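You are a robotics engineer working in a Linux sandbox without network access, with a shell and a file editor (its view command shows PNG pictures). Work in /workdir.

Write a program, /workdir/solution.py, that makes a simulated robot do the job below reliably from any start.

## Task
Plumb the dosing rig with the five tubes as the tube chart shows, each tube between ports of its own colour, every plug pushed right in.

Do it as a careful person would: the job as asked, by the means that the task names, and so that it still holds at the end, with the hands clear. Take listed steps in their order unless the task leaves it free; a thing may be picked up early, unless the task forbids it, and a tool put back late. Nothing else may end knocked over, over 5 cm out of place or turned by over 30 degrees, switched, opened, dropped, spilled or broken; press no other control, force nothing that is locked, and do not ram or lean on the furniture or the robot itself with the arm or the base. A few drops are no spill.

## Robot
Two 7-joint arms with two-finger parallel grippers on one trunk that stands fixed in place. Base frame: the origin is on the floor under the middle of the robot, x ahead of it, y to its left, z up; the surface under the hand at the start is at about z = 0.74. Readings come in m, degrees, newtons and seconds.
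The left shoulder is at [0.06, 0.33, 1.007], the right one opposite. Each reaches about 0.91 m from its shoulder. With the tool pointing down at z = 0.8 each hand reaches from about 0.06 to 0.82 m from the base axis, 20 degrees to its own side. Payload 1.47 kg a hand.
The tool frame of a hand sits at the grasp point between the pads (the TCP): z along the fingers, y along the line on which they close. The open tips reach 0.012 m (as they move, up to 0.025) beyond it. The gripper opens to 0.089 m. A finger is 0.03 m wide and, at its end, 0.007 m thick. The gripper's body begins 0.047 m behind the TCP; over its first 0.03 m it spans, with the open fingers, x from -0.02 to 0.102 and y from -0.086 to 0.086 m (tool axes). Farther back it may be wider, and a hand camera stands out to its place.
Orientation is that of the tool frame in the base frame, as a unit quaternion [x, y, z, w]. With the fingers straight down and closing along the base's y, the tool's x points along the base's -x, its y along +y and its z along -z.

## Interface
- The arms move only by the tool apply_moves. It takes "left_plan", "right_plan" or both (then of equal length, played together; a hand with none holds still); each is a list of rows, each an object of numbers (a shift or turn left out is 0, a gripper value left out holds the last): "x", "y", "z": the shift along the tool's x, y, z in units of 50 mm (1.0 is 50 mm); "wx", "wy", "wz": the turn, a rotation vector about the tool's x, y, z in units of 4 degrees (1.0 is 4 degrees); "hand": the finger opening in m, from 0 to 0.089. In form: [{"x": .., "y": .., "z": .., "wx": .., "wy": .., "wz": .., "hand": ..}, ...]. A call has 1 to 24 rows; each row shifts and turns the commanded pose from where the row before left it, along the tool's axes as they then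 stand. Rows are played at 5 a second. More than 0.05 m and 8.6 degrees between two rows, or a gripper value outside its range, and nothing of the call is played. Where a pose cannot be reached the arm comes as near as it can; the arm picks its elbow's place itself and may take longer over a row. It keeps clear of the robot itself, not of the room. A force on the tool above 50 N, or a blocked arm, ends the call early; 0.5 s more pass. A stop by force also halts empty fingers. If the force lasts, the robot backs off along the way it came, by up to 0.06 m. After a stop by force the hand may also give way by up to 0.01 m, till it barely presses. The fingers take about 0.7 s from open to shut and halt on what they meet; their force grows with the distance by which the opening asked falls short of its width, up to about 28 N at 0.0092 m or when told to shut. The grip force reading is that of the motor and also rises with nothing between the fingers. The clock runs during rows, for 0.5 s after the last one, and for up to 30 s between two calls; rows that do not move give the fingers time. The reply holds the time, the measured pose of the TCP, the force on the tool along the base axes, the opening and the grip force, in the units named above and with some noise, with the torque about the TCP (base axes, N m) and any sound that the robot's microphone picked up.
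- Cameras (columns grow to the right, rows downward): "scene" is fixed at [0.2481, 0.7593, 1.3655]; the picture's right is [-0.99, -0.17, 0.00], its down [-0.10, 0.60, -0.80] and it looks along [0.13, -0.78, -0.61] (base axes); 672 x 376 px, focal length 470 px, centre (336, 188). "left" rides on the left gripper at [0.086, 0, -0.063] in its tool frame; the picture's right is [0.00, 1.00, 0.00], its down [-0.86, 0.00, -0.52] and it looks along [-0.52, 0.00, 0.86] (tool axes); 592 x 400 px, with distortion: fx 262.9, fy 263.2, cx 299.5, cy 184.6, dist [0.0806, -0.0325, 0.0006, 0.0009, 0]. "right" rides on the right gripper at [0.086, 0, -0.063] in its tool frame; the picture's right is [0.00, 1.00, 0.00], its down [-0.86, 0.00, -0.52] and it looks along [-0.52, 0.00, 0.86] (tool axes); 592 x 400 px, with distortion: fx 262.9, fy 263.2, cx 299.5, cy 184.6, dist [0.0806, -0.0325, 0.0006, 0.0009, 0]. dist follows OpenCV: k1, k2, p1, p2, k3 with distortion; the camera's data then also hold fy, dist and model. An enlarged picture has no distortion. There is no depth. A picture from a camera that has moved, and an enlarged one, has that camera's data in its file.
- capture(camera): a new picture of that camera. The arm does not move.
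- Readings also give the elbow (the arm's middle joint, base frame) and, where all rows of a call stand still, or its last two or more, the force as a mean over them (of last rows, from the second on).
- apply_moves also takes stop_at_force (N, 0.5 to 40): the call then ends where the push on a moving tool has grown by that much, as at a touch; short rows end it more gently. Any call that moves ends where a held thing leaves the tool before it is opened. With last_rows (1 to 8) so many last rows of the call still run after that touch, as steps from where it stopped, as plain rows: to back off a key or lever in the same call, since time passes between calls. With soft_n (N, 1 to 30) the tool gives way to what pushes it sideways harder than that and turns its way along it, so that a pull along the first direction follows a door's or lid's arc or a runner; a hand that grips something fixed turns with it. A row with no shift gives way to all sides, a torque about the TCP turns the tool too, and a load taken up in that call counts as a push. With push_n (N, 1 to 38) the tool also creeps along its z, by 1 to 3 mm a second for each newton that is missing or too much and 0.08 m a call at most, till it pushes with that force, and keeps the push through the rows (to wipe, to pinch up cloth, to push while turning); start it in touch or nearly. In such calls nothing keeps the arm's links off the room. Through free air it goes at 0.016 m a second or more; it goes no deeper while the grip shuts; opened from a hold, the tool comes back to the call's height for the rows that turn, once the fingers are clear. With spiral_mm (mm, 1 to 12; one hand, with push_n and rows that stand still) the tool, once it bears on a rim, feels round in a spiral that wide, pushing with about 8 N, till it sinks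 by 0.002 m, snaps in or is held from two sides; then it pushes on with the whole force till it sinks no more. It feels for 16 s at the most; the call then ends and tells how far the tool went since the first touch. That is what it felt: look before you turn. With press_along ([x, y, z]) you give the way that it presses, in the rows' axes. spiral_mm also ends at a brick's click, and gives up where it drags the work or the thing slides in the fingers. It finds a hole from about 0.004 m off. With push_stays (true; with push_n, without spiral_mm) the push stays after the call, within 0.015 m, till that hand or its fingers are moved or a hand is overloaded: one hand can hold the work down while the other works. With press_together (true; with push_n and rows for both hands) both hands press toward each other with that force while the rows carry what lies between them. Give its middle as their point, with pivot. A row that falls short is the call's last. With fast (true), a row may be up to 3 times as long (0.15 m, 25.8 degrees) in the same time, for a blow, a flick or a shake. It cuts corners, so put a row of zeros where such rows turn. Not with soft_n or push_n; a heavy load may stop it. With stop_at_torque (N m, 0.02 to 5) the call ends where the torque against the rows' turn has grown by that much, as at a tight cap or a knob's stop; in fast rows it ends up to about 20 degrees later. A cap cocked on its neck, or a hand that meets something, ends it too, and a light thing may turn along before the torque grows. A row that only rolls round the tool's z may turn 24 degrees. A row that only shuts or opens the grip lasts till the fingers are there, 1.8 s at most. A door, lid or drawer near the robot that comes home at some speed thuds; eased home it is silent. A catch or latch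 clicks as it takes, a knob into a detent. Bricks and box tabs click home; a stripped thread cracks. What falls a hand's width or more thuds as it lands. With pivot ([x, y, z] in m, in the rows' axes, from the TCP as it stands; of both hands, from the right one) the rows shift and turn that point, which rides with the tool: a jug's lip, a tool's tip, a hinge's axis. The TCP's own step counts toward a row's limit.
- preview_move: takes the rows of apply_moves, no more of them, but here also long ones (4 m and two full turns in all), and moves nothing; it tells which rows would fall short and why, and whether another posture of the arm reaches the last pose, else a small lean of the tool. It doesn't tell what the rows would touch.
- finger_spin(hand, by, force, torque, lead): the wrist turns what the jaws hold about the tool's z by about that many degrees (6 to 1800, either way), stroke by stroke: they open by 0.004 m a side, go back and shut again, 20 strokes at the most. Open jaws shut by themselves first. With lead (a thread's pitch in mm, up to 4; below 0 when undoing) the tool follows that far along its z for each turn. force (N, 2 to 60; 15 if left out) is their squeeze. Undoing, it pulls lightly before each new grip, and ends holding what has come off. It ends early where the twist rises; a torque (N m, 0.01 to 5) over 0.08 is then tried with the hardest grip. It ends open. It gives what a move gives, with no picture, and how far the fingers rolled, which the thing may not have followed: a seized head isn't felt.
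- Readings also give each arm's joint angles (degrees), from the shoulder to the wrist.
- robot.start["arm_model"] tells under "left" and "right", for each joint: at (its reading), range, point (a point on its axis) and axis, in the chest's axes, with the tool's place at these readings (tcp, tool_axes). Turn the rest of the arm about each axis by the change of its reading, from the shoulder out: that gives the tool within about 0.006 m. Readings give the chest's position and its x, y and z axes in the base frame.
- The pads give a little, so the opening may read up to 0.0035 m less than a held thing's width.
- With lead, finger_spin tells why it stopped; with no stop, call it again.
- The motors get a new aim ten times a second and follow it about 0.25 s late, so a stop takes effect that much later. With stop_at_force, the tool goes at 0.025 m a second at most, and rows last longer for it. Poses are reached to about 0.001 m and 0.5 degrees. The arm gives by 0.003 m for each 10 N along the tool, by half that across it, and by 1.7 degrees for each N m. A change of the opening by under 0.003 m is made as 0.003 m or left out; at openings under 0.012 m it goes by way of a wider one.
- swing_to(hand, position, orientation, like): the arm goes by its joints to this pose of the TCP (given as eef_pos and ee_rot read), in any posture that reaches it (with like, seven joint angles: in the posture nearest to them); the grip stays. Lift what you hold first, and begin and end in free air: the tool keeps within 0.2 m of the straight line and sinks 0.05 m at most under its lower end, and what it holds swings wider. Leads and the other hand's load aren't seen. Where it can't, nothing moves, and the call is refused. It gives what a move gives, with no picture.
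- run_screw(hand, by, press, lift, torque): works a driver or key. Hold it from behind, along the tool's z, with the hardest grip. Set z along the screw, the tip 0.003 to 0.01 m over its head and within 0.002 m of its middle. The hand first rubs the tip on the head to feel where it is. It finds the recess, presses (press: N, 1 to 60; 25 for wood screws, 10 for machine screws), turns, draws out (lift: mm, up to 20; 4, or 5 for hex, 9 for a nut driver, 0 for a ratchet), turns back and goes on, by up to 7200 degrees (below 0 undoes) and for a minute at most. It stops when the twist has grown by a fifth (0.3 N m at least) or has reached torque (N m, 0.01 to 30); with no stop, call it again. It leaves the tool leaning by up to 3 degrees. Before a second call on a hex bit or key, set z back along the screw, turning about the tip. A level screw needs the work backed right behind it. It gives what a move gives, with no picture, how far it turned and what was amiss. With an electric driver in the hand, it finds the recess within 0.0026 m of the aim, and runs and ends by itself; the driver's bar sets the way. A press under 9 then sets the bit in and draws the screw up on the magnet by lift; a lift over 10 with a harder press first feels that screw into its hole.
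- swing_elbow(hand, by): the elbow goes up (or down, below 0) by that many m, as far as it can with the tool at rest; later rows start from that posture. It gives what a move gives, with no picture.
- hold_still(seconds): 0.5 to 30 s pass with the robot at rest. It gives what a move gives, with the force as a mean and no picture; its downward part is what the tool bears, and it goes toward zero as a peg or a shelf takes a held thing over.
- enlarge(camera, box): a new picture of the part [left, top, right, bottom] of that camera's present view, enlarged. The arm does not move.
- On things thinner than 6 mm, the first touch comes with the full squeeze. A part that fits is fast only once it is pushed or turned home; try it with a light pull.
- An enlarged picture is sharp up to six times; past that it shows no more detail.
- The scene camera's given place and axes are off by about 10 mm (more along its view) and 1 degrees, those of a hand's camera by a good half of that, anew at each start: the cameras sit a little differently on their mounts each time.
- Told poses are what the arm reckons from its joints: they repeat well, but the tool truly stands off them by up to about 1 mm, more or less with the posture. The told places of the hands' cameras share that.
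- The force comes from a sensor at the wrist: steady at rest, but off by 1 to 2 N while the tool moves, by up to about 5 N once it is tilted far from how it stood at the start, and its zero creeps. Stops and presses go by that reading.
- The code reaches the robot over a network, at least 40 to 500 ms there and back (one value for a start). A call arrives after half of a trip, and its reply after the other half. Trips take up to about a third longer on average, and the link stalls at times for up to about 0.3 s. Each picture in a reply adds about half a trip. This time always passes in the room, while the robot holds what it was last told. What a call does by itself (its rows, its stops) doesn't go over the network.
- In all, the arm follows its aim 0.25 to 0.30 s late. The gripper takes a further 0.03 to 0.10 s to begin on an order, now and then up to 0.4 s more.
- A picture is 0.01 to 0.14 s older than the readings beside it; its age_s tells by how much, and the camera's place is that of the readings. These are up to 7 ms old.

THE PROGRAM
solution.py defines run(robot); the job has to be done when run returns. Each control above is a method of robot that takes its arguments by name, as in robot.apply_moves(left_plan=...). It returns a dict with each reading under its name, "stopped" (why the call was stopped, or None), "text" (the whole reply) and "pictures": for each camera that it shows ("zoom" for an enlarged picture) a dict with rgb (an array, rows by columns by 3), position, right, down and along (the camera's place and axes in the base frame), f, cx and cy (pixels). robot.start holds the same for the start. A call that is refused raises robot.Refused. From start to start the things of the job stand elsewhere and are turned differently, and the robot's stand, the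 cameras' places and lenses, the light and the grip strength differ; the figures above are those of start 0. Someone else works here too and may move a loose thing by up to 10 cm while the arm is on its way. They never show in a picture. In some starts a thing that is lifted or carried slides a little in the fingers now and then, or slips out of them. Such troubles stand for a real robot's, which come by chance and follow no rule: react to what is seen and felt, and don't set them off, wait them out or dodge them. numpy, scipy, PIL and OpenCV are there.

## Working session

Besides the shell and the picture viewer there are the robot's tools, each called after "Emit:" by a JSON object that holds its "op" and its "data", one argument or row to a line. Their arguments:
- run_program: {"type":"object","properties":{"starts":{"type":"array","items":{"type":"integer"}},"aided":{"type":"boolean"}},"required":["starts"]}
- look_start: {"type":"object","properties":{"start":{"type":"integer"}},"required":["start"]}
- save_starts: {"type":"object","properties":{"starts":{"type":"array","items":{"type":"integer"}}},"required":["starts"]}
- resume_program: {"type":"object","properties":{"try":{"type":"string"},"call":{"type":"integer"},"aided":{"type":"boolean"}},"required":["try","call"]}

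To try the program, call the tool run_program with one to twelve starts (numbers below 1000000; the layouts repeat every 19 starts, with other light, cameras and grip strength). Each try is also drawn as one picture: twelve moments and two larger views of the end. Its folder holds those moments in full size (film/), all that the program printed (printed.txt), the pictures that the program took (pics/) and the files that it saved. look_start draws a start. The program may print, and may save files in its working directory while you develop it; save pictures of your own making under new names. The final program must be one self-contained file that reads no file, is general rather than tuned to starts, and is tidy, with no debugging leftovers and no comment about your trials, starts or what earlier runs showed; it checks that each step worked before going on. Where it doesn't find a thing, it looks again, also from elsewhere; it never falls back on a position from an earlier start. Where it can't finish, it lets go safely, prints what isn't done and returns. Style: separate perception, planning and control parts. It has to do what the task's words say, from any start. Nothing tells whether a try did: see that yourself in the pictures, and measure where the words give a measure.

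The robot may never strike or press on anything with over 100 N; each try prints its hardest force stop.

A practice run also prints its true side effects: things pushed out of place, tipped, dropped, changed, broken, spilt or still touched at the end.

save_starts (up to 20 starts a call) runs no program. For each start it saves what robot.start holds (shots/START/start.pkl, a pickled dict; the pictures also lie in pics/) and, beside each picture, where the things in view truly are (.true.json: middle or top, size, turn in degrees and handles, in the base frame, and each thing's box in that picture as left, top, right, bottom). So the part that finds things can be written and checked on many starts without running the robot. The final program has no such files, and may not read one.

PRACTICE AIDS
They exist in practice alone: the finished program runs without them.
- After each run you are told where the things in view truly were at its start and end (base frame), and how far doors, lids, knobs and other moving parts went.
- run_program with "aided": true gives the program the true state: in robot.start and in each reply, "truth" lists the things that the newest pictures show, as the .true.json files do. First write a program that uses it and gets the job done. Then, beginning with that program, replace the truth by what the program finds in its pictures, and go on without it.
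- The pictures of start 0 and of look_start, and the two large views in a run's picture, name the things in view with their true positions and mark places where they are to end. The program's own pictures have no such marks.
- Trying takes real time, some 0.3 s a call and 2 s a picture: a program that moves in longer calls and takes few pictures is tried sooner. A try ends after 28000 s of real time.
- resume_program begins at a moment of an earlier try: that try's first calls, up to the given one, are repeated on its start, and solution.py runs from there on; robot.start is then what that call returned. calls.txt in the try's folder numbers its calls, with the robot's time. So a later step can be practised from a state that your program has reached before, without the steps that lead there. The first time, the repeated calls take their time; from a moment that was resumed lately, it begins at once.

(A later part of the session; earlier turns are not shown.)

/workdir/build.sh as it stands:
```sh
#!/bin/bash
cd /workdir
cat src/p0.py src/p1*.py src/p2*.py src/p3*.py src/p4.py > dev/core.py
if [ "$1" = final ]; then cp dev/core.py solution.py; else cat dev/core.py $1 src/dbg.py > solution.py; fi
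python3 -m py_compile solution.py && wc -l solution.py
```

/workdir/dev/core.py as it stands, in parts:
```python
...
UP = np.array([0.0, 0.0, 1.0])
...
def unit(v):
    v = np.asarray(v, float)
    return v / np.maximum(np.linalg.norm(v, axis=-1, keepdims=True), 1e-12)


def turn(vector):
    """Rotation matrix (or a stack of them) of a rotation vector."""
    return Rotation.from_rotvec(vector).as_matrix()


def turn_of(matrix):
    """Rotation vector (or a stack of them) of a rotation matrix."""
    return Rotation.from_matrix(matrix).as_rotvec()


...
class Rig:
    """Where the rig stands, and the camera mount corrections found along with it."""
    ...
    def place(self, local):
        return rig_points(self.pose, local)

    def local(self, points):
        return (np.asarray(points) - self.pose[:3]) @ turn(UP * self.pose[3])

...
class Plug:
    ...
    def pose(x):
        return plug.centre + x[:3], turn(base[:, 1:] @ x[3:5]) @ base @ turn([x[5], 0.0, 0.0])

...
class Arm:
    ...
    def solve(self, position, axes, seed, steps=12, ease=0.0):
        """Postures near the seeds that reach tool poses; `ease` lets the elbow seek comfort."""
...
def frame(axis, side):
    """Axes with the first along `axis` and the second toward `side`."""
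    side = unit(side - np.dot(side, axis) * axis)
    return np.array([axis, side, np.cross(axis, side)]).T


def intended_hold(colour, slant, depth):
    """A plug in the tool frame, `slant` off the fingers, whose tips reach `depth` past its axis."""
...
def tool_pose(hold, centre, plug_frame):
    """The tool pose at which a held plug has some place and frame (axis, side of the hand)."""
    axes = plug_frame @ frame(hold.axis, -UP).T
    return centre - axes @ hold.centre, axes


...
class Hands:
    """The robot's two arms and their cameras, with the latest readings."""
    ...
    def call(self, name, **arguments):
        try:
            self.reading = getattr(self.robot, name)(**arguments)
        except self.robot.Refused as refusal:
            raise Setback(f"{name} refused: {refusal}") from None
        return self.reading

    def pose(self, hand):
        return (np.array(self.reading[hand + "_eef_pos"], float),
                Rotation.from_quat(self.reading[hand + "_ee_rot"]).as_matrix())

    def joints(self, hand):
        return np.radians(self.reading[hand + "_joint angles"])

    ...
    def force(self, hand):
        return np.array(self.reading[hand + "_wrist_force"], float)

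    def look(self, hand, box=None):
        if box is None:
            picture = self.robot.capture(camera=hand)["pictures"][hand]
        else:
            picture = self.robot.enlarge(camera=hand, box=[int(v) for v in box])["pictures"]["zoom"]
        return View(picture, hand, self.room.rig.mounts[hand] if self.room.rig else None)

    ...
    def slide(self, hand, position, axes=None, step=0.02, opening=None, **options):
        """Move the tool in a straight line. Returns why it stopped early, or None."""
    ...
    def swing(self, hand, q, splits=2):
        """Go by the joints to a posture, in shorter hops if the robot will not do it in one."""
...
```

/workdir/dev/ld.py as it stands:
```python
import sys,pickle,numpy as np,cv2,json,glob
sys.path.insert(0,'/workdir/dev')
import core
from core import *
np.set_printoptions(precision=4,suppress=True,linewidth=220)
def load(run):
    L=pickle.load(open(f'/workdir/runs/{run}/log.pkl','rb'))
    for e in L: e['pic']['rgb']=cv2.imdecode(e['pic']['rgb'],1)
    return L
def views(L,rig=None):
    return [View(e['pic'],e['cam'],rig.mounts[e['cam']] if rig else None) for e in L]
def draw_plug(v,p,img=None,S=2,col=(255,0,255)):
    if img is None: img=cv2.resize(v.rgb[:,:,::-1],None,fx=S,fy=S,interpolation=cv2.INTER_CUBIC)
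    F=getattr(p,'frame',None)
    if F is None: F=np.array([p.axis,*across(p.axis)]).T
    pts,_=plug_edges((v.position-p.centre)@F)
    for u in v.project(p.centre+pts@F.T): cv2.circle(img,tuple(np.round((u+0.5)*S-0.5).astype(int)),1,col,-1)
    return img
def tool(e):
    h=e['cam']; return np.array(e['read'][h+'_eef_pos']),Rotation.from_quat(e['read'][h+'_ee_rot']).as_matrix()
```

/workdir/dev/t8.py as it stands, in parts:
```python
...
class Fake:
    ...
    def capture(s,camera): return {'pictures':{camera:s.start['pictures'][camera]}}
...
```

```bash
cd /workdir; cat dev/e3.py dev/e4.py dev/t15.py dev/t13.py dev/t14.py dev/pics.py dev/t10.py dev/t8.py; cat runs/013_start0/trace.txt | cut -c1-220; ls runs/013_start0 runs/013_start0/film
```

```text
from numpy import array
def run(robot):
    hands=Hands(robot) if 'arm_model' in robot.start else None
    print(robot.start.keys())
    hands.room.rig=rig=Rig(pose=array([0.4775, 0.0954, 0.74  , 0.0048]), mounts={'left': array([-0.0043,  0.0009, -0.0013,  0.0053,  0.0004,  0.0002]), 'right': array([-0.0093, -0.0062,  0.0104, -0.0018, -0.0038, -0.0164])})
    h='right'
    hands.call('hold_still',seconds=0.5)
    p0,R=hands.pose(h); fw=unit(R[:,2]*[1,1,0]); lat=np.cross(UP,fw)
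    base=p0-0.022*UP
    hands.slide(h,base,R); hands.look(h,(255,215,405,365))
    def probe(a,b):
        q=base+a*fw+b*lat
        hands.slide(h,q,R)
        st=hands.slide(h,q-0.012*UP,R,step=0.002,stop_at_force=3)
        p,_=hands.pose(h); d=p-p0
        print('aim %.1f %.1f'%(a*1e3,b*1e3),'at',np.round([d@fw*1e3,d@lat*1e3,d[2]*1e3],1),bool(st),hands.force(h))
        hands.look(h,(255,215,405,365))
        hands.slide(h,p*[1,1,0]+base*[0,0,1],R)
    for a,b in [(0,0),(0.002,0),(0.004,0),(-0.002,0),(-0.004,0),(0,0.002),(0,-0.002),(0,0.004),(0,-0.004)]: probe(a,b)

from numpy import array
def run(robot):
    hands=Hands(robot) if 'arm_model' in robot.start else None
    hands.room.rig=rig=Rig(pose=array([0.4775, 0.0954, 0.74  , 0.0048]), mounts={'left': array([-0.0043,  0.0009, -0.0013,  0.0053,  0.0004,  0.0002]), 'right': array([-0.0093, -0.0062,  0.0104, -0.0018, -0.0038, -0.0164])})
    h='right'
    hands.call('hold_still',seconds=0.5)
    p0,R=hands.pose(h); fw=unit(R[:,2]*[1,1,0]); lat=np.cross(UP,fw)
    base=p0-0.022*UP
    hands.slide(h,base,R); hands.look(h,(255,215,405,365))
    def rep(tag,st):
        p,_=hands.pose(h); d=p-p0
        print(tag,np.round([d@fw*1e3,d@lat*1e3,d[2]*1e3],1),bool(st),hands.force(h),[l for l in hands.reading['text'].split('\n') if 'sound' in l or 'click' in l or 'hear' in l])
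    q=base+0.003*fw
    hands.slide(h,q,R)
    rep('first',hands.slide(h,q-0.027*UP,R,step=0.002,stop_at_force=2.5))
    hands.look(h,(255,215,405,365))
    for k in range(16):
        st=hands.call('apply_moves',right_plan=[dict(x=-0.02*0.9945,z=0.02*0.1045),{},{}])['stopped']; rep('step',st)
        if hands.force(h)[2]>30: break
    hands.look(h,(255,215,405,365))
    tr=robot.capture(camera='scene')['truth']; print([t for t in tr if 'yellow tube p' in t['name']])
    for k in range(18):
        st=hands.call('apply_moves',right_plan=[dict(x=0.02*0.9945,z=-0.02*0.1045),{},{}])['stopped']; rep('back',st)
        if hands.force(h)[2]<-30: break
    hands.look(h,(255,215,405,365))
from ld import *
L0=load('013_start0'); rig=calibrate(views(L0[:8])); L=load('014_start0'); V=views(L0[16:18]+L,rig)
def ring_targets(view,port,c,radii,reach):
    a=np.linspace(0,2*np.pi,72,endpoint=False); sp=np.c_[np.cos(a),np.sin(a),0*a]
    T=[]
    tint=view.solid_tint(PORT_COLOUR[port])
    for k,(r,sg) in enumerate(zip(radii,(-1,1))):
        px=view.project(c+r*sp); n=unit(view.project(c+r*(sp+0.01*np.cross(UP,sp)))-px)[:,::-1]*[1,-1]
        n*=np.sign(np.sum(n*(view.project(c+1.1*r*sp)-px),1))[:,None]
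        size=view.pixel_size(c)
        off,s=nearest_edges(view,px,n,max(2,reach/size)); q=px+off[:,None]*n
        ok=view.sample(tint,q-sg*n*0.0008/size)-view.sample(tint,q+sg*n*0.0008/size)>0.5
        T.append((k,sp[ok],q[ok],n[ok],s[ok]*size))
    return T
def fit(views,port,c,radii,free):
    x=np.r_[c,radii]
    for reach in (0.0012,0.0006,0.0004):
        TT=[(v,ring_targets(v,port,x[:3],x[3:],reach)) for v in views]
        def f(y):
            z=x.copy(); z[free]=y
            return np.concatenate([np.sum((v.project(z[:3]+z[3+k]*sp)-q)*n,1)*w/0.0001 for v,T in TT for k,sp,q,n,w in T])
        r=least_squares(f,x[free],loss='cauchy',x_scale=0.001); x[free]=r.x
    return x,len(r.fun),np.median(np.abs(r.fun))
if __name__=='__main__':
  c=np.array([0.4848,-0.1962,0.817])
  print(fit(V[1:],9,c,(0.0081,0.01085),[0,1,2,3,4]))
  print(fit(V[1:3],9,c,(0.0081,0.01085),[0,1,2,3,4]))
  for v in V: print(fit([v],9,c,(0.0081,0.0109),[0,1,2]))
  for run in ['008_start0','008_start9','008_start14','013_start0']:
    L=load(run); rig=calibrate(views(L[:8])); W=views(L[:12],rig)
    for port in (0,3,6,9):
        vs=[v for v in W if v.shows(v.project(rig.port(port)),10) and unit(v.position-rig.port(port))[2]>0.45]
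        x,n,m=fit(vs,port,rig.port(port)-(port==9)*np.array([0,0,0.002]),(0.0081,0.0109),[0,1,2,3,4]); print(run,port,len(vs),rig.local(x[:3]),x[3:]*1e3,n,m)
from ld import *
import time
L=load('013_start0'); rig=calibrate(views(L[:8])); V=views(L[:18],rig)
ims=[]
for i in (13,14,15,17):
    v=V[i]; p,R=tool(L[i]); print(v.rgb.shape,v.focal)
    hold=intended_hold('yellow',np.radians(84),0.0062)
    g=Plug('yellow',p+R@hold.centre+(R[:,2]*0.055 if i==13 else 0),R@hold.axis)
    t=time.time()
    c,m=search_plug([v],g,np.diag([0.002,0.001,0.002])@R.T,np.diag([0.0,0.02,0.06])@R.T)
    f,s=fit_plug([v],c)
    print(i,'%.2f %.2f'%(m,s),(c.centre-p)@R*1000,c.axis@R,(f.centre-p)@R*1000,f.axis@R,'%.2fs'%(time.time()-t),f.centre)
    im=draw_plug(v,f); u=v.project(f.centre)*2; x0=int(np.clip(u[0]-250,0,im.shape[1]-500)); ims.append(im[:,x0:x0+500][:1000])
print([t for t in L[18]['truth'] if 'yellow' in t['name']])
H=min(i.shape[0] for i in ims)
cv2.imwrite('v.png',np.hstack([i[:H] for i in ims]))
v=V[17]; r=measure_ring(v,9,rig.port(9),0.004); print(r, rig.port(9))
r=measure_ring(V[16],9,rig.port(9),0.004); print(r)
print(p,R)
from ld import *
L=load(sys.argv[1]); idx=[int(i) for i in sys.argv[2].split(',')]; x0,x1=map(int,sys.argv[3].split(',')) if len(sys.argv)>3 else (0,592)
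nc=int(sys.argv[4]) if len(sys.argv)>4 else 5; S=float(sys.argv[5]) if len(sys.argv)>5 else 1
ims=[]
for i in idx:
    im=L[i]['pic']['rgb'][:,x0:x1,::-1]; im=cv2.resize(im,None,fx=S,fy=S,interpolation=cv2.INTER_CUBIC if S>1 else cv2.INTER_AREA).copy(); cv2.putText(im,str(i),(5,18),0,0.6,(0,0,255),2); ims.append(im)
H=max(i.shape[0] for i in ims); W=max(i.shape[1] for i in ims)
ims=[np.pad(i,((0,H-i.shape[0]),(0,W-i.shape[1]),(0,0))) for i in ims]
while len(ims)%nc: ims.append(ims[0]*0)
cv2.imwrite('/workdir/dev/v.png',np.vstack([np.hstack(ims[i:i+nc]) for i in range(0,len(ims),nc)]))
import sys,glob,numpy as np,cv2,os
fs=sorted(glob.glob(sys.argv[1]+'/pics/*.png'))
if len(sys.argv)>2 and sys.argv[2]!='all': fs=[fs[int(i)] for i in sys.argv[2].split(',')]
nc=int(sys.argv[3]) if len(sys.argv)>3 else 2
W=int(sys.argv[4]) if len(sys.argv)>4 else 592; H=W*400//592
ims=[]
for f in fs:
    im=cv2.imread(f); s=min(W/im.shape[1],H/im.shape[0]); im=cv2.resize(im,None,fx=s,fy=s,interpolation=cv2.INTER_AREA); c=np.zeros((H,W,3),np.uint8); c[:min(H,im.shape[0]),:min(W,im.shape[1])]=im[:H,:W]
    cv2.putText(c,os.path.basename(f)[:-4],(5,18),0,0.55,(0,0,255),2); ims.append(c)
while len(ims)%nc: ims.append(ims[0]*0)
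cv2.imwrite('dev/v.png',np.vstack([np.hstack(ims[i:i+nc]) for i in range(0,len(ims),nc)]))
from ld import *
import time
exec(open('/workdir/dev/aid.py').read())
for n in map(int,sys.argv[1:]):
    st=pickle.load(open(f"/workdir/shots/{n}/start.pkl",'rb'))
    V=[View(st['pictures'][h],h) for h in HANDS]; rig=calibrate(V)
    if rig is None: print(n,'no rig'); continue
    room=Room({h:Arm(st,h) for h in HANDS}); room.rig=rig
    tr=json.load(open(glob.glob(f'/workdir/shots/{n}/pics/*scene.true.json')[0]))
    tr=tr if isinstance(tr,list) else tr['things']
    room.plugs,room.tubes=truth_plugs(tr,rig)
    print(n,rig.pose,len(room.plugs))
    for p in room.plugs:
        ports=[k for k in range(10) if PORT_COLOUR[k]==p.colour]
        lc={k:round(float(landing_cost(room,p,k)),1) for k in ports}
        out=[]
        for k in sorted(lc,key=lc.get)[:2]:
          g=plan_grips(room,p,np.radians(80 if k in (6,7,8) else 84))
          if not g: continue
          for h in HANDS:
            T=plan_transfer(room,h,p,k,g[0])
            if T: out.append('%s%d:%.1f+%.1f@%d'%(h[0],k,lc[k],T.cost-g[0].cost,np.degrees(np.arcsin(rig.local(rig.pose[:3]+T.front)[1])).round()))
        print('  ',p.colour[:4],rig.local(p.centre)[:2].round(2),'g%.1f'%(g[0].cost if g else -1),*out)
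import pickle,sys,time; sys.path.insert(0,'dev')
from core import *
np.set_printoptions(precision=3,suppress=True,linewidth=200)
class Fake:
    class Refused(Exception): pass
    def __init__(s,st): s.start=st; s.r=dict(st)
    def swing_to(s,hand,position,like,orientation):
        s.r=dict(s.r); s.r[hand+'_eef_pos']=position; s.r[hand+'_ee_rot']=orientation; s.r[hand+'_joint angles']=like; print('   ',hand,np.round(position,3),np.round(like)); return s.r
    def capture(s,camera): return {'pictures':{camera:s.start['pictures'][camera]}}
if __name__=='__main__':
  for i in (6,9,12):
    st=pickle.load(open(f'shots/{i}/start.pkl','rb')); t=time.time()
    h=Hands(Fake(st)); find_rig(h); print(i,h.room.rig.pose); survey_views(h); print(time.time()-t)
1 swing_to right t 3.7 w0+1.9 [0.0601, -0.6504, 1.038] q [-84, -5, -6, 110, 0, 105, -138] F [0.0, -0.2, -0.1] o 0.0887 {} []
2 swing_to left t 5.8 w2+1.0 [0.4659, 0.1769, 0.9286] q [39, -8, -30, 137, 36, 50, -154] F [-0.6, 0.4, -0.1] o 0.0887 {} []
3 capture {'camera': 'left'} view 0
4 swing_to left t 9.1 w4+1.5 [0.4515, 0.1306, 0.9413] q [31, -5, -3, 127, -5, 57, -59] F [-0.1, -0.2, -0.3] o 0.0887 {} []
5 capture {'camera': 'left'} view 1
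6 swing_to left t 12.3 w7+1.4 [0.4283, 0.1416, 0.9198] q [27, -14, 2, 144, -8, 40, 35] F [0.0, -0.3, 0.3] o 0.0887 {} []
7 capture {'camera': 'left'} view 2
8 swing_to left t 15.3 w9+1.3 [0.4519, 0.1771, 0.9351] q [15, -9, 7, 132, -1, 54, 113] F [0.1, 0.1, 0.2] o 0.0887 {} []
9 capture {'camera': 'left'} view 3
10 swing_to left t 18.8 w11+1.8 [0.0591, 0.6503, 1.0377] q [-84, -5, -5, 110, 0, 105, 113] F [-0.4, 0.5, -0.2] o 0.0887 {} []
11 swing_to right t 22.4 w13+1.8 [0.4767, -0.026, 0.9388] q [0, 12, 33, 110, 7, 61, -151] F [-0.2, 0.0, -0.1] o 0.0887 {} []
12 capture {'camera': 'right'} view 4
13 swing_to right t 26.8 w15+1.9 [0.4514, -0.0073, 0.9405] q [33, 8, 8, 112, -6, 60, -46] F [0.1, 0.0, -0.2] o 0.0887 {} []
14 capture {'camera': 'right'} view 5
15 swing_to right t 30.1 w18+1.5 [0.4288, -0.0186, 0.9197] q [36, 0, 7, 128, -12, 44, 51] F [0.0, 0.2, -0.3] o 0.0887 {} []
16 capture {'camera': 'right'} view 6
17 swing_to right t 33.0 w21+1.3 [0.4515, -0.0541, 0.9349] q [33, 2, 4, 120, -4, 56, 128] F [-0.1, 0.0, -0.1] o 0.0887 {} []
18 capture {'camera': 'right'} view 7
19 swing_to right t 37.1 w24+1.7 [0.3862, -0.0747, 1.0217] q [33, -19, 7, 130, -6, 61, 42] F [0.1, 0.3, -0.5] o 0.0887 {} []
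20 capture {'camera': 'right'} view 8
21 swing_to right t 42.2 w26+2.4 [0.3481, -0.1029, 1.0015] q [43, -8, -12, 119, 10, 85, -151] F [0.1, 0.2, 0.0] o 0.0887 {} []
22 capture {'camera': 'right'} view 9
23 swing_to left t 45.8 w29+1.9 [0.385, 0.1844, 1.0211] q [19, -32, 7, 140, -2, 62, 26] F [-0.3, 0.0, -0.1] o 0.0887 {} []
24 capture {'camera': 'left'} view 10
25 swing_to left t 50.6 w32+2.1 [0.3438, 0.2265, 1.0012] q [35, -24, -23, 132, 7, 84, -148] F [-0.2, 0.8, 0.0] o 0.0887 {} []
26 capture {'camera': 'left'} view 11
27 swing_to left t 55.1 w36+2.1 [0.0594, 0.6499, 1.0381] q [-85, -5, -5, 110, 0, 105, -143] F [-0.6, 0.4, -0.2] o 0.0887 {} []
28 apply_moves right t 56.4 w38+0.6 [0.348, -0.1028, 1.0015] q [43, -8, -12, 119, 10, 85, -151] F [0.1, 0.2, 0.1] o 0.0355 {} []
29 swing_to right t 59.6 w39+1.6 [0.399, 0.0277, 0.8214] q [33, 19, 16, 118, -13, 48, -40] F [-0.1, 0.2, -0.2] o 0.0355 {} []
30 capture {'camera': 'right'} view 12
31 enlarge {'camera': 'right', 'box': [225, 135, 375, 235]} view 13
32 apply_moves right t 61.8 w42+0.7 [0.3999, 0.0229, 0.7767] q [33, 24, 15, 120, -16, 42, -39] F [0.1, 0.4, 0.0] o 0.0355 {} []
33 apply_moves right t 63.6 w42+0.9 [0.4, 0.0219, 0.7653] q [33, 25, 14, 120, -17, 40, -38] F [-0.5, 0.6, 1.2] o 0.0355 {'stop_at_force': 3} []
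34 apply_moves right t 65.0 w43+1.0 [0.4003, 0.0224, 0.766] q [33, 25, 14, 120, -17, 40, -38] F [-1.1, 0.4, 4.0] o 0.0148 {} []
35 enlarge {'camera': 'right', 'box': [250, 200, 350, 300]} view 14
36 apply_moves right t 66.7 w45+1.4 [0.3999, 0.0217, 0.7894] q [33, 22, 15, 120, -15, 44, -39] F [0.0, 0.1, -0.3] o 0.0148 {} []
37 enlarge {'camera': 'right', 'box': [250, 200, 350, 300]} view 15
38 swing_to right t 68.7 w47+2.0 [0.3802, -0.0002, 0.8237] q [28, 6, 21, 140, -52, 26, -1] F [0.0, 0.3, -0.4] o 0.0148 {} []
39 swing_to right t 70.9 w49+2.4 [0.3809, -0.0504, 0.8515] q [20, -6, 26, 153, -112, 24, 63] F [-0.1, 0.2, -0.4] o 0.0148 {} []
40 swing_to right t 72.8 w51+2.6 [0.3991, -0.1098, 0.872] q [11, -11, 39, 166, -136, 51, 111] F [0.0, 0.3, -0.8] o 0.0148 {} []
41 swing_to right t 74.6 w54+2.3 [0.4286, -0.1603, 0.8837] q [-4, 11, 55, 167, -128, 91, 137] F [0.0, 0.3, -0.8] o 0.0148 {} []
42 swing_to right t 76.2 w56+2.1 [0.4641, -0.1864, 0.8851] q [-28, 45, 77, 155, -124, 118, 149] F [0.1, 0.5, -0.6] o 0.0148 {} []
43 capture {'camera': 'right'} view 16
44 enlarge {'camera': 'right', 'box': [225, 210, 375, 360]} view 17
45 capture {'camera': 'scene'} view 18
runs/013_start0:
calls.txt
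film
film.png
log.pkl
pics
printed.txt
solution.py
trace.txt

runs/013_start0/film:
00_0s.png
01_6s.png
02_12s.png
03_27s.png
04_33s.png
05_42s.png
06_51s.png
07_56s.png
08_62s.png
09_73s.png
10_77s.png
11_77s.png
```

View /workdir/start0/pics/000_scene.png

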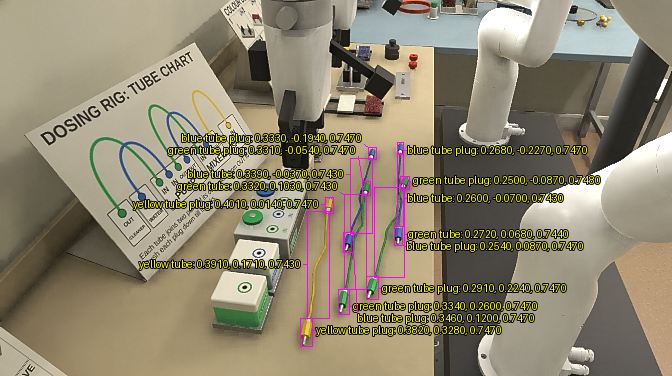

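```bash
cd /workdir/dev; python3 t14.py 013_start0 8,9,10,11,16,18 0,672 2 1
```

```text
(no output)
```

View /workdir/dev/v.png

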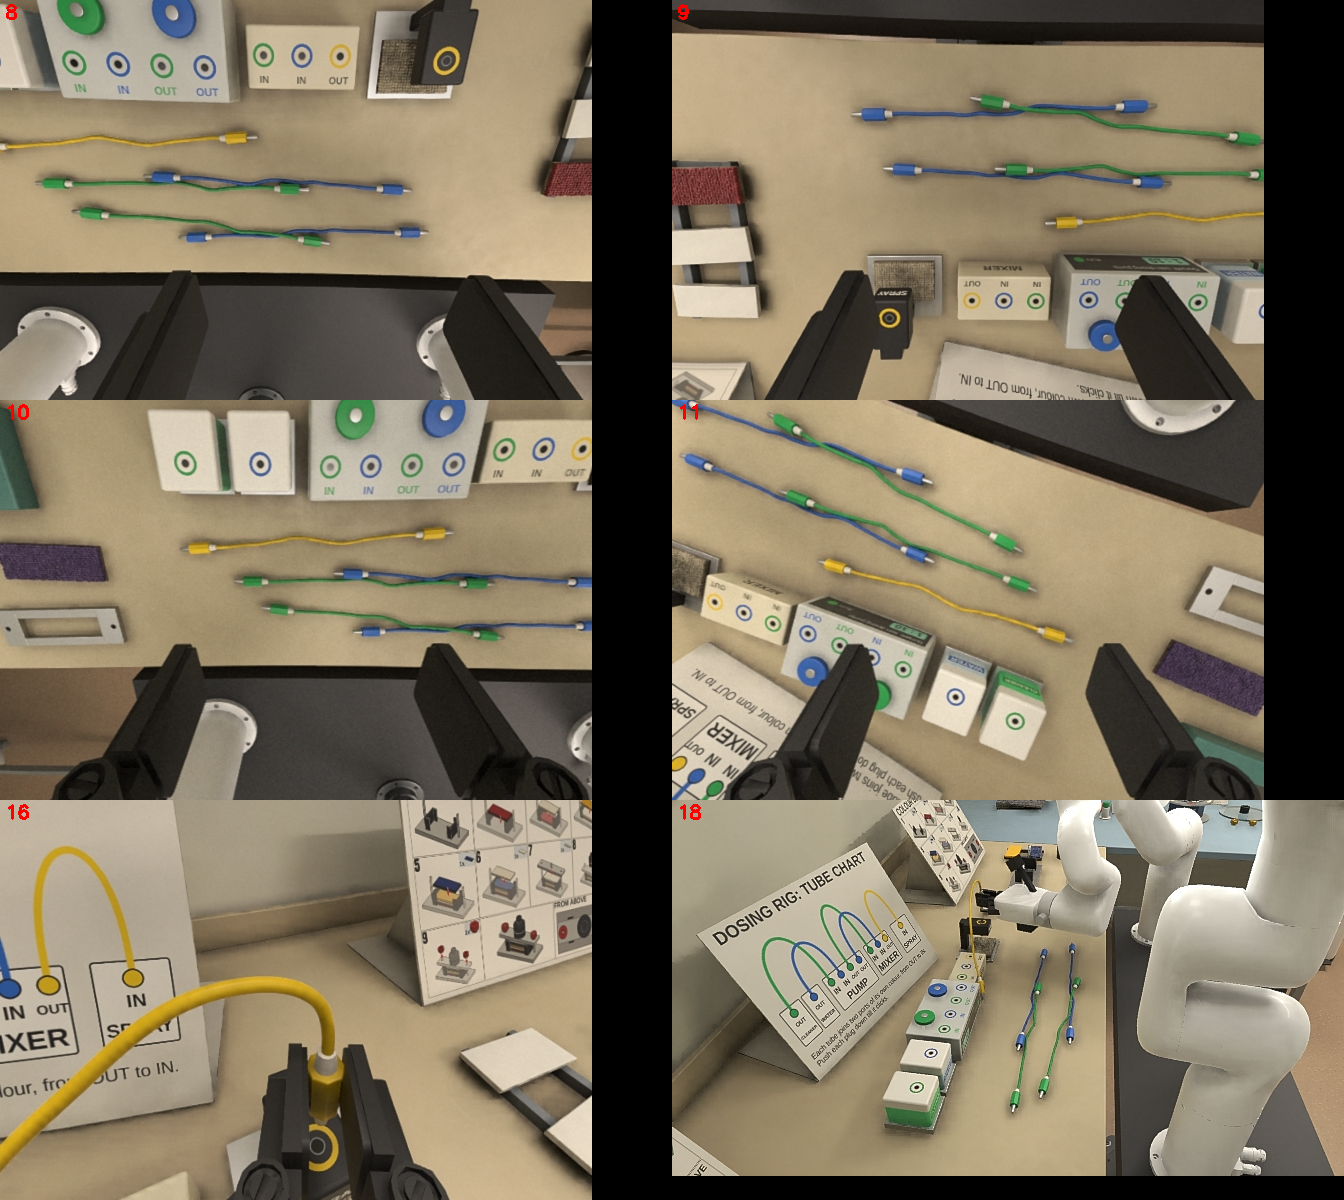

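```bash
cd /workdir; cat > dev/e5.py <<'EOF'
from numpy import array
RIG0=Rig(pose=array([0.4775, 0.0954, 0.74  , 0.0048]), mounts={'left': array([-0.0043,  0.0009, -0.0013,  0.0053,  0.0004,  0.0002]), 'right': array([-0.0093, -0.0062,  0.0104, -0.0018, -0.0038, -0.0164])})
def run(robot):
    hands=Hands(robot); hands.room.rig=rig=RIG0; h='right'; arm=hands.arms[h]
    hold=intended_hold('yellow',np.radians(84),0.0062)
    def now():
        p,R=hands.pose(h); return p+R@hold.centre, R@frame(hold.axis,-UP)
    def go(c,F,n=3):
        c0,F0=now(); w=turn_of(F0.T@F); q=hands.joints(h)[None]
        for k in range(1,4*n+1):
            s=k/4/n; P,A=tool_pose(hold,c0+(c-c0)*s,F0@turn(w*s))
            q,ok=arm.solve(P[None],A[None],q,10,0.15)
            if k%4==0: hands.swing(h,q[0])
    def rep(tag):
        tr=robot.capture(camera='scene')['truth']; c,F=now()
        ps=[t for t in tr if t['name']=='yellow tube plug']
        t=max(ps,key=lambda t:np.linalg.norm(t['centre']-c)); d=t['centre']-c
        print(tag,'held',rig.local(c),'partner',rig.local(t['centre']),'d',d,'az %.0f'%np.degrees(np.arctan2(-d[0],d[1])),'tilt',t['tilt'],'F',hands.force(h))
    c,F=now(); rep('start')
    front=np.array([-1.,0,0]); out=np.array([0,-1.,0])
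    C=rig.place((-0.06,-0.13,0.26))
    go(c+0.2*UP,F,1); rep('up .2')
    go(C+0.06*UP,F,1); rep('up .3')
    F1=turn(np.array([np.radians(45),0,0]))@frame(out,UP)
    go(C,F1,1); rep('tip45')
    az=lambda a:frame(-UP,np.array([-np.cos(np.radians(a)),np.sin(np.radians(a)),0]))
    go(C,az(-60),2); rep('upright -60')
    hands.call('hold_still',seconds=5); rep('wait')
    go(C,az(-20),2); rep('upright -20')
    hands.call('hold_still',seconds=5); rep('wait')
    for t in (15,30):
        go(C,turn(np.array([0,-np.radians(t),0]))@az(-20),1); rep('root to front %d'%t)
        hands.call('hold_still',seconds=4); rep('wait')
    go(C,az(-20),1); rep('upright')
    hands.call('hold_still',seconds=4); rep('wait')
EOF
./build.sh dev/e5.py
```

```text
1158 solution.py
```

Emit:
{"op": "resume_program", "data": {
  "try": "runs/013_start0",
  "call": 37,
  "aided": true
}}

```text
start 0: the program ran to its end; ended at 123 s after 43 calls; force stops 0; side effects: do yellow tube4 b is still touched; picture: runs/016_start0/film.png
truly, at the start (base frame, m): green tube middle [0.272, 0.068, 0.744]; green tube plug middle [0.291, 0.224, 0.747], turned -7.0 degrees; green tube plug middle [0.25, -0.087, 0.748], turned -175.0 degrees; blue tube middle [0.26, -0.07, 0.743]; blue tube plug middle [0.254, 0.087, 0.747], turned 173.0 degrees; blue tube plug middle [0.268, -0.227, 0.747], turned 22.0 degrees; green tube middle [0.332, 0.103, 0.743]; green tube plug middle [0.334, 0.26, 0.747], turned 178.0 degrees; green tube plug middle [0.331, -0.054, 0.747], turned 1.0 degrees; blue tube middle [0.339, -0.037, 0.743]; blue tube plug middle [0.346, 0.12, 0.747], turned 173.0 degrees; blue tube plug middle [0.333, -0.194, 0.747], turned 4.0 degrees; yellow tube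 middle [0.391, 0.171, 0.743]; yellow tube plug middle [0.382, 0.328, 0.747], turned 177.0 degrees; yellow tube plug middle [0.401, 0.014, 0.747], turned 8.0 degrees; purple carpet specimen middle [0.36, 0.525, 0.745], turned -92.0 degrees
truly, at the end (base frame, m): green tube middle [0.272, 0.068, 0.744]; green tube plug middle [0.291, 0.224, 0.747], turned -7.0 degrees; green tube plug middle [0.25, -0.087, 0.748], turned -175.0 degrees; blue tube middle [0.26, -0.07, 0.743]; blue tube plug middle [0.254, 0.087, 0.747], turned 173.0 degrees; blue tube plug middle [0.268, -0.227, 0.747], turned 22.0 degrees; green tube middle [0.332, 0.103, 0.743]; green tube plug middle [0.334, 0.26, 0.747], turned 178.0 degrees; green tube plug middle [0.331, -0.054, 0.747], turned 1.0 degrees; blue tube middle [0.339, -0.037, 0.743]; blue tube plug middle [0.346, 0.12, 0.747], turned 173.0 degrees; blue tube plug middle [0.333, -0.194, 0.747], turned 4.0 degrees; yellow tube middle [0.461, 0.008, 0.962]; yellow tube plug middle [0.455, 0.042, 0.819], turned -125.0 degrees; yellow tube plug middle [0.416, -0.035, 1.0], turned -158.0 degrees; hold-down frame middle [0.263, 0.54, 0.744], turned -89.0 degrees
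start held [-0.077  -0.0813  0.0286] partner [-0.0944  0.2291  0.008 ] d [-0.0189  0.3103 -0.0206] az 3 tilt 90 F [ 0.   0.1 -0.2]
up .2 held [-0.0774 -0.0817  0.2285] partner [-0.0871  0.087   0.01  ] d [-0.0105  0.1686 -0.2185] az 4 tilt 70 F [ 0.1  0.3 -0.3]
up .3 held [-0.0593 -0.1307  0.3196] partner [-0.0671 -0.1151  0.061 ] d [-0.0078  0.0156 -0.2586] az 27 tilt 23 F [ 0.   0.2 -0.4]
tip45 held [-0.0598 -0.1303  0.2597] partner [-0.0746 -0.031   0.042 ] d [-0.0153  0.0992 -0.2177] az 9 tilt 3 F [ 0.1  0.3 -0.4]
upright -60 held [-0.0597 -0.1299  0.26  ] partner [-0.0417 -0.0412  0.07  ] d [ 0.0176  0.0888 -0.19  ] az -11 tilt 3 F [ 0.   0.5 -0.5]
wait held [-0.0599 -0.1296  0.26  ] partner [-0.0377 -0.0422  0.066 ] d [ 0.0218  0.0875 -0.194 ] az -14 tilt 3 F [ 0.1  0.4 -0.6]
upright -20 held [-0.0599 -0.1316  0.2617] partner [-0.0228 -0.0533  0.079 ] d [ 0.0368  0.0784 -0.1827] az -25 tilt 20 F [-0.2  0.4 -0.4]
wait held [-0.0601 -0.1311  0.2618] partner [-0.0228 -0.0533  0.079 ] d [ 0.0369  0.078  -0.1828] az -25 tilt 20 F [ 0.   0.3 -0.5]
root to front 15 held [-0.061  -0.129   0.2624] partner [-0.0258 -0.0523  0.08  ] d [ 0.0349  0.0769 -0.1824] az -24 tilt 13 F [ 0.4  0.1 -0.6]
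wait held [-0.061  -0.1293  0.2626] partner [-0.0258 -0.0523  0.08  ] d [ 0.0349  0.0772 -0.1826] az -24 tilt 13 F [ 0.2  0.3 -0.5]
root to front 30 held [-0.0993 -0.1172  0.1643] partner [-0.0127 -0.0463  0.074 ] d [ 0.0863  0.0713 -0.0903] az -50 tilt 48 F [ 0.3  0.4 -0.1]
wait held [-0.0992 -0.1173  0.1645] partner [-0.0127 -0.0463  0.074 ] d [ 0.0862  0.0714 -0.0905] az -50 tilt 48 F [ 0.   0.2 -0.4]
upright held [-0.0603 -0.1301  0.2609] partner [-0.0228 -0.0533  0.079 ] d [ 0.0372  0.077  -0.1819] az -26 tilt 21 F [ 0.1  0.  -0.5]
wait held [-0.0604 -0.1299  0.2606] partner [-0.0228 -0.0533  0.079 ] d [ 0.0372  0.0768 -0.1816] az -26 tilt 21 F [ 0.1  0.1 -0.5]
calls 35 wall 54 cpu 1
```

```bash
cd /workdir/dev; python3 t14.py 016_start0 1,2,3,4,6,8 150,600 3 1
```

```text
(no output)
```

View /workdir/dev/v.png

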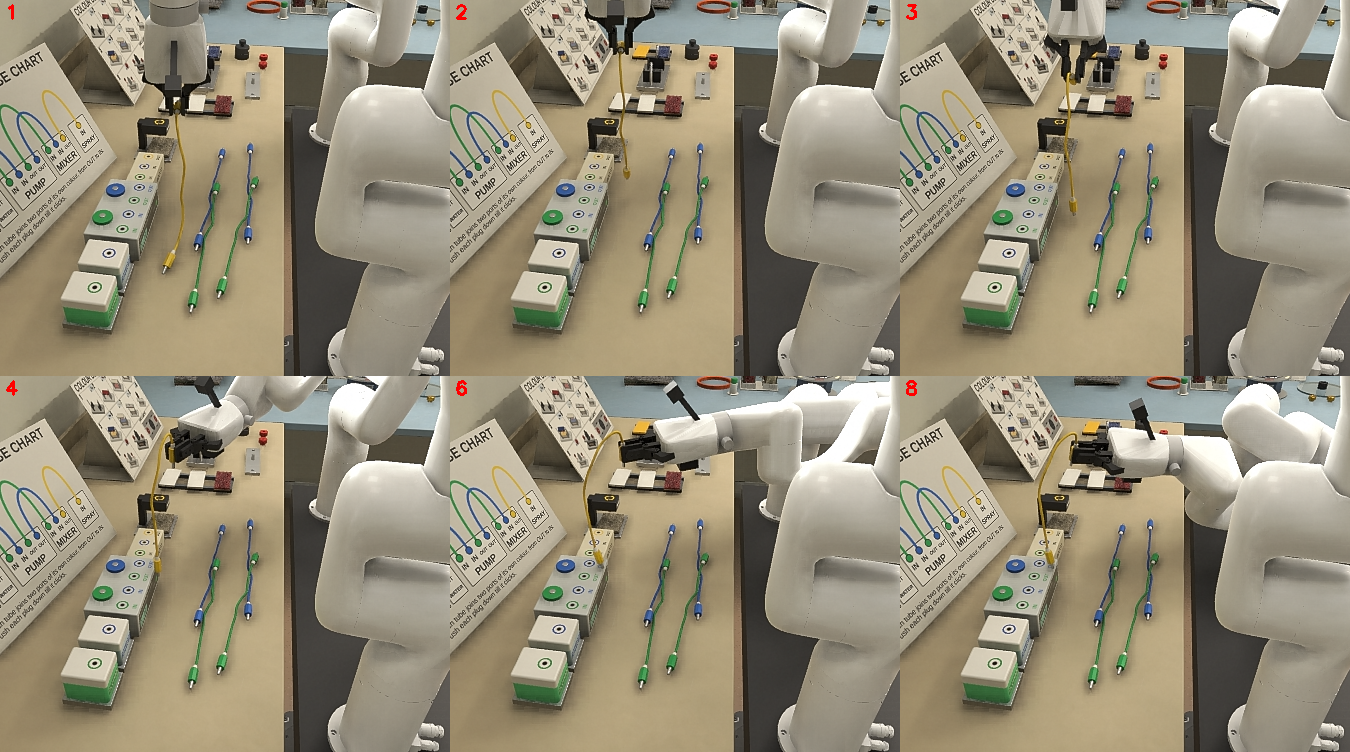

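```bash
cd /workdir; cat > dev/e6.py <<'EOF'
from numpy import array
RIG0=Rig(pose=array([0.4775, 0.0954, 0.74  , 0.0048]), mounts={'left': array([-0.0043,  0.0009, -0.0013,  0.0053,  0.0004,  0.0002]), 'right': array([-0.0093, -0.0062,  0.0104, -0.0018, -0.0038, -0.0164])})
def run(robot):
    hands=Hands(robot); hands.room.rig=rig=RIG0; h='right'
    hands.call('hold_still',seconds=0.5)
    p0,R=hands.pose(h); fw=unit(R[:,2]*[1,1,0]); lat=np.cross(UP,fw)
    base=p0-0.022*UP+0.003*fw
    hands.slide(h,base,R); hands.look(h,(255,215,405,365))
    def rep(tag,st):
        p,R1=hands.pose(h); d=p-base
        print(tag,np.round([d@fw*1e3,d@lat*1e3,d[2]*1e3],1),np.degrees(turn_of(R.T@R1)).round(1),hands.force(h),hands.reading['t'],[l for l in hands.reading['text'].split('\n') if not l.startswith(('left_', 'right_', 'chest', 't:'))])
    for a,b in [(-0.003,0),(0.003,0),(0,0.003),(0.002,-0.003)]:
        q=base+a*fw+b*lat; hands.slide(h,q,R)
        rep('touch',hands.slide(h,q-0.012*UP,R,step=0.002,stop_at_force=2.5))
        down=(hands.pose(h)[1].T@-UP).tolist()
        rep('spiral',hands.call('apply_moves',right_plan=[{}]*3,push_n=24,spiral_mm=6,press_along=down)['stopped'])
        hands.look(h,(255,215,405,365))
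        tr=robot.capture(camera='scene')['truth']; print([(t['centre'],t['tilt']) for t in tr if 'yellow tube p' in t['name']])
        p,_=hands.pose(h); hands.slide(h,p*[1,1,0]+base*[0,0,1],step=0.004); hands.slide(h,base,R); hands.look(h,(255,215,405,365))
EOF
./build.sh dev/e6.py
```

```text
1142 solution.py
```

Emit:
{"op": "resume_program", "data": {
  "try": "runs/013_start0",
  "call": 45,
  "aided": true
}}

```text
start 0: the program ran to its end; ended at 135 s after 35 calls; force stops 0; side effects: do yellow tube4 b is still touched; picture: runs/017_start0/film.png
truly, at the start (base frame, m): green tube middle [0.272, 0.068, 0.744]; green tube plug middle [0.291, 0.224, 0.747], turned -7.0 degrees; green tube plug middle [0.25, -0.087, 0.748], turned -175.0 degrees; blue tube middle [0.26, -0.07, 0.743]; blue tube plug middle [0.254, 0.087, 0.747], turned 173.0 degrees; blue tube plug middle [0.268, -0.227, 0.747], turned 22.0 degrees; green tube middle [0.332, 0.103, 0.743]; green tube plug middle [0.334, 0.26, 0.747], turned 178.0 degrees; green tube plug middle [0.331, -0.054, 0.747], turned 1.0 degrees; blue tube middle [0.339, -0.037, 0.743]; blue tube plug middle [0.346, 0.12, 0.747], turned 173.0 degrees; blue tube plug middle [0.333, -0.194, 0.747], turned 4.0 degrees; yellow tube middle [0.391, 0.171, 0.743]; yellow tube plug middle [0.382, 0.328, 0.747], turned 177.0 degrees; yellow tube plug middle [0.401, 0.014, 0.747], turned 8.0 degrees; purple carpet specimen middle [0.36, 0.525, 0.745], turned -92.0 degrees
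truly, at the end (base frame, m): green tube middle [0.272, 0.068, 0.744]; green tube plug middle [0.291, 0.224, 0.747], turned -7.0 degrees; green tube plug middle [0.25, -0.087, 0.748], turned -175.0 degrees; blue tube middle [0.26, -0.07, 0.743]; blue tube plug middle [0.254, 0.087, 0.747], turned 173.0 degrees; blue tube plug middle [0.268, -0.227, 0.747], turned 22.0 degrees; green tube middle [0.332, 0.103, 0.743]; green tube plug middle [0.334, 0.26, 0.747], turned 178.0 degrees; green tube plug middle [0.331, -0.054, 0.747], turned 1.0 degrees; blue tube middle [0.339, -0.037, 0.743]; blue tube plug middle [0.346, 0.12, 0.747], turned 173.0 degrees; blue tube plug middle [0.333, -0.194, 0.747], turned 4.0 degrees; yellow tube middle [0.482, -0.103, 0.862]; yellow tube plug middle [0.444, -0.003, 0.758], turned 23.0 degrees; yellow tube plug middle [0.484, -0.194, 0.857], turned 165.0 degrees; white felt pad middle [0.43, -0.43, 0.755], turned -87.0 degrees
touch [ -2.8  -0.  -10.9] [0. 0. 0.] [0.  0.3 0.1] 83.4 ["right joints allow a turn about the tool's z of: [60.0, -340.0]", "stopped in row 7 (right hand): the force on the tool changed by as much as was asked; the commanded pose now lies on the row's line, as far along as the tool got"]
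spiral [ -0.6  -0.3 -26.6] [0.6 3.2 0.1] [0.6 1.  0.8] 91.2 ["right joints allow a turn about the tool's z of: [50.0, -340.0]", 'the right tool went since the first touch: [0.0023, -0.0013, -0.0154]', 'heard: snap', 'stopped in row 3 (right hand): it sank and bears again, or is held from two sides; the commanded pose is now the measured one']
[([0.448, -0.006, 0.761], 35), ([0.484, -0.195, 0.83], 1)]
touch [  2.5  -0.3 -12.1] [ 0.2 -0.1 -0.1] [-0.3  0.2  0.1] 98.7 ["right joints allow a turn about the tool's z of: [60.0, -340.0]"]
spiral [ -0.1   0.1 -26.7] [-0.3  3.5  0.1] [-0.3 -0.1  1.3] 102.4 ["right joints allow a turn about the tool's z of: [50.0, -340.0]", 'the right tool went since the first touch: [-0.0013, 0.0006, -0.0116]', 'heard: snap', 'stopped in row 3 (right hand): it sank and bears again, or is held from two sides; the commanded pose is now the measured one']
[([0.448, -0.006, 0.761], 36), ([0.484, -0.195, 0.83], 0)]
touch [  0.3   3.1 -11.4] [0.2 0.1 0.5] [-0.2 -0.2  1.1] 109.6 ["right joints allow a turn about the tool's z of: [50.0, -340.0]"]
spiral [  0.1  -0.1 -27.6] [-0.4  4.5  0.2] [ 1.1  0.2 -0.3] 115.8 ["right joints allow a turn about the tool's z of: [50.0, -340.0]", 'the right tool went since the first touch: [-0.0014, -0.0029, -0.0159]', 'heard: snap', 'stopped in row 3 (right hand): it sank and bears again, or is held from two sides; the commanded pose is now the measured one']
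[([0.448, -0.006, 0.761], 36), ([0.484, -0.195, 0.83], 0)]
touch [  2.1  -2.7 -11.5] [-0.5  0.2 -0.3] [ 0.   0.1 -0.5] 123.1 ["right joints allow a turn about the tool's z of: [60.0, -340.0]"]
spiral [ -0.    0.4 -28.7] [-1.3  6.  -0.2] [ 0.1 -0.5  0.6] 129.8 ["right joints allow a turn about the tool's z of: [50.0, -340.0]", 'the right tool went since the first touch: [-0.0004, 0.0035, -0.0162]', 'heard: snap', 'stopped in row 3 (right hand): it sank and bears again, or is held from two sides; the commanded pose is now the measured one']
[([0.445, -0.001, 0.759], 42), ([0.484, -0.195, 0.83], 1)]
calls 35 wall 63 cpu 1
```

```bash
cd /workdir/dev; python3 t14.py 017_start0 0,1,3,4,7,10,11,12 150,480 4 1; cp v.png v1.png; python3 t14.py 013_start0 13,14,15,17 0,592 2 1.1
```

```text
(no output)
```

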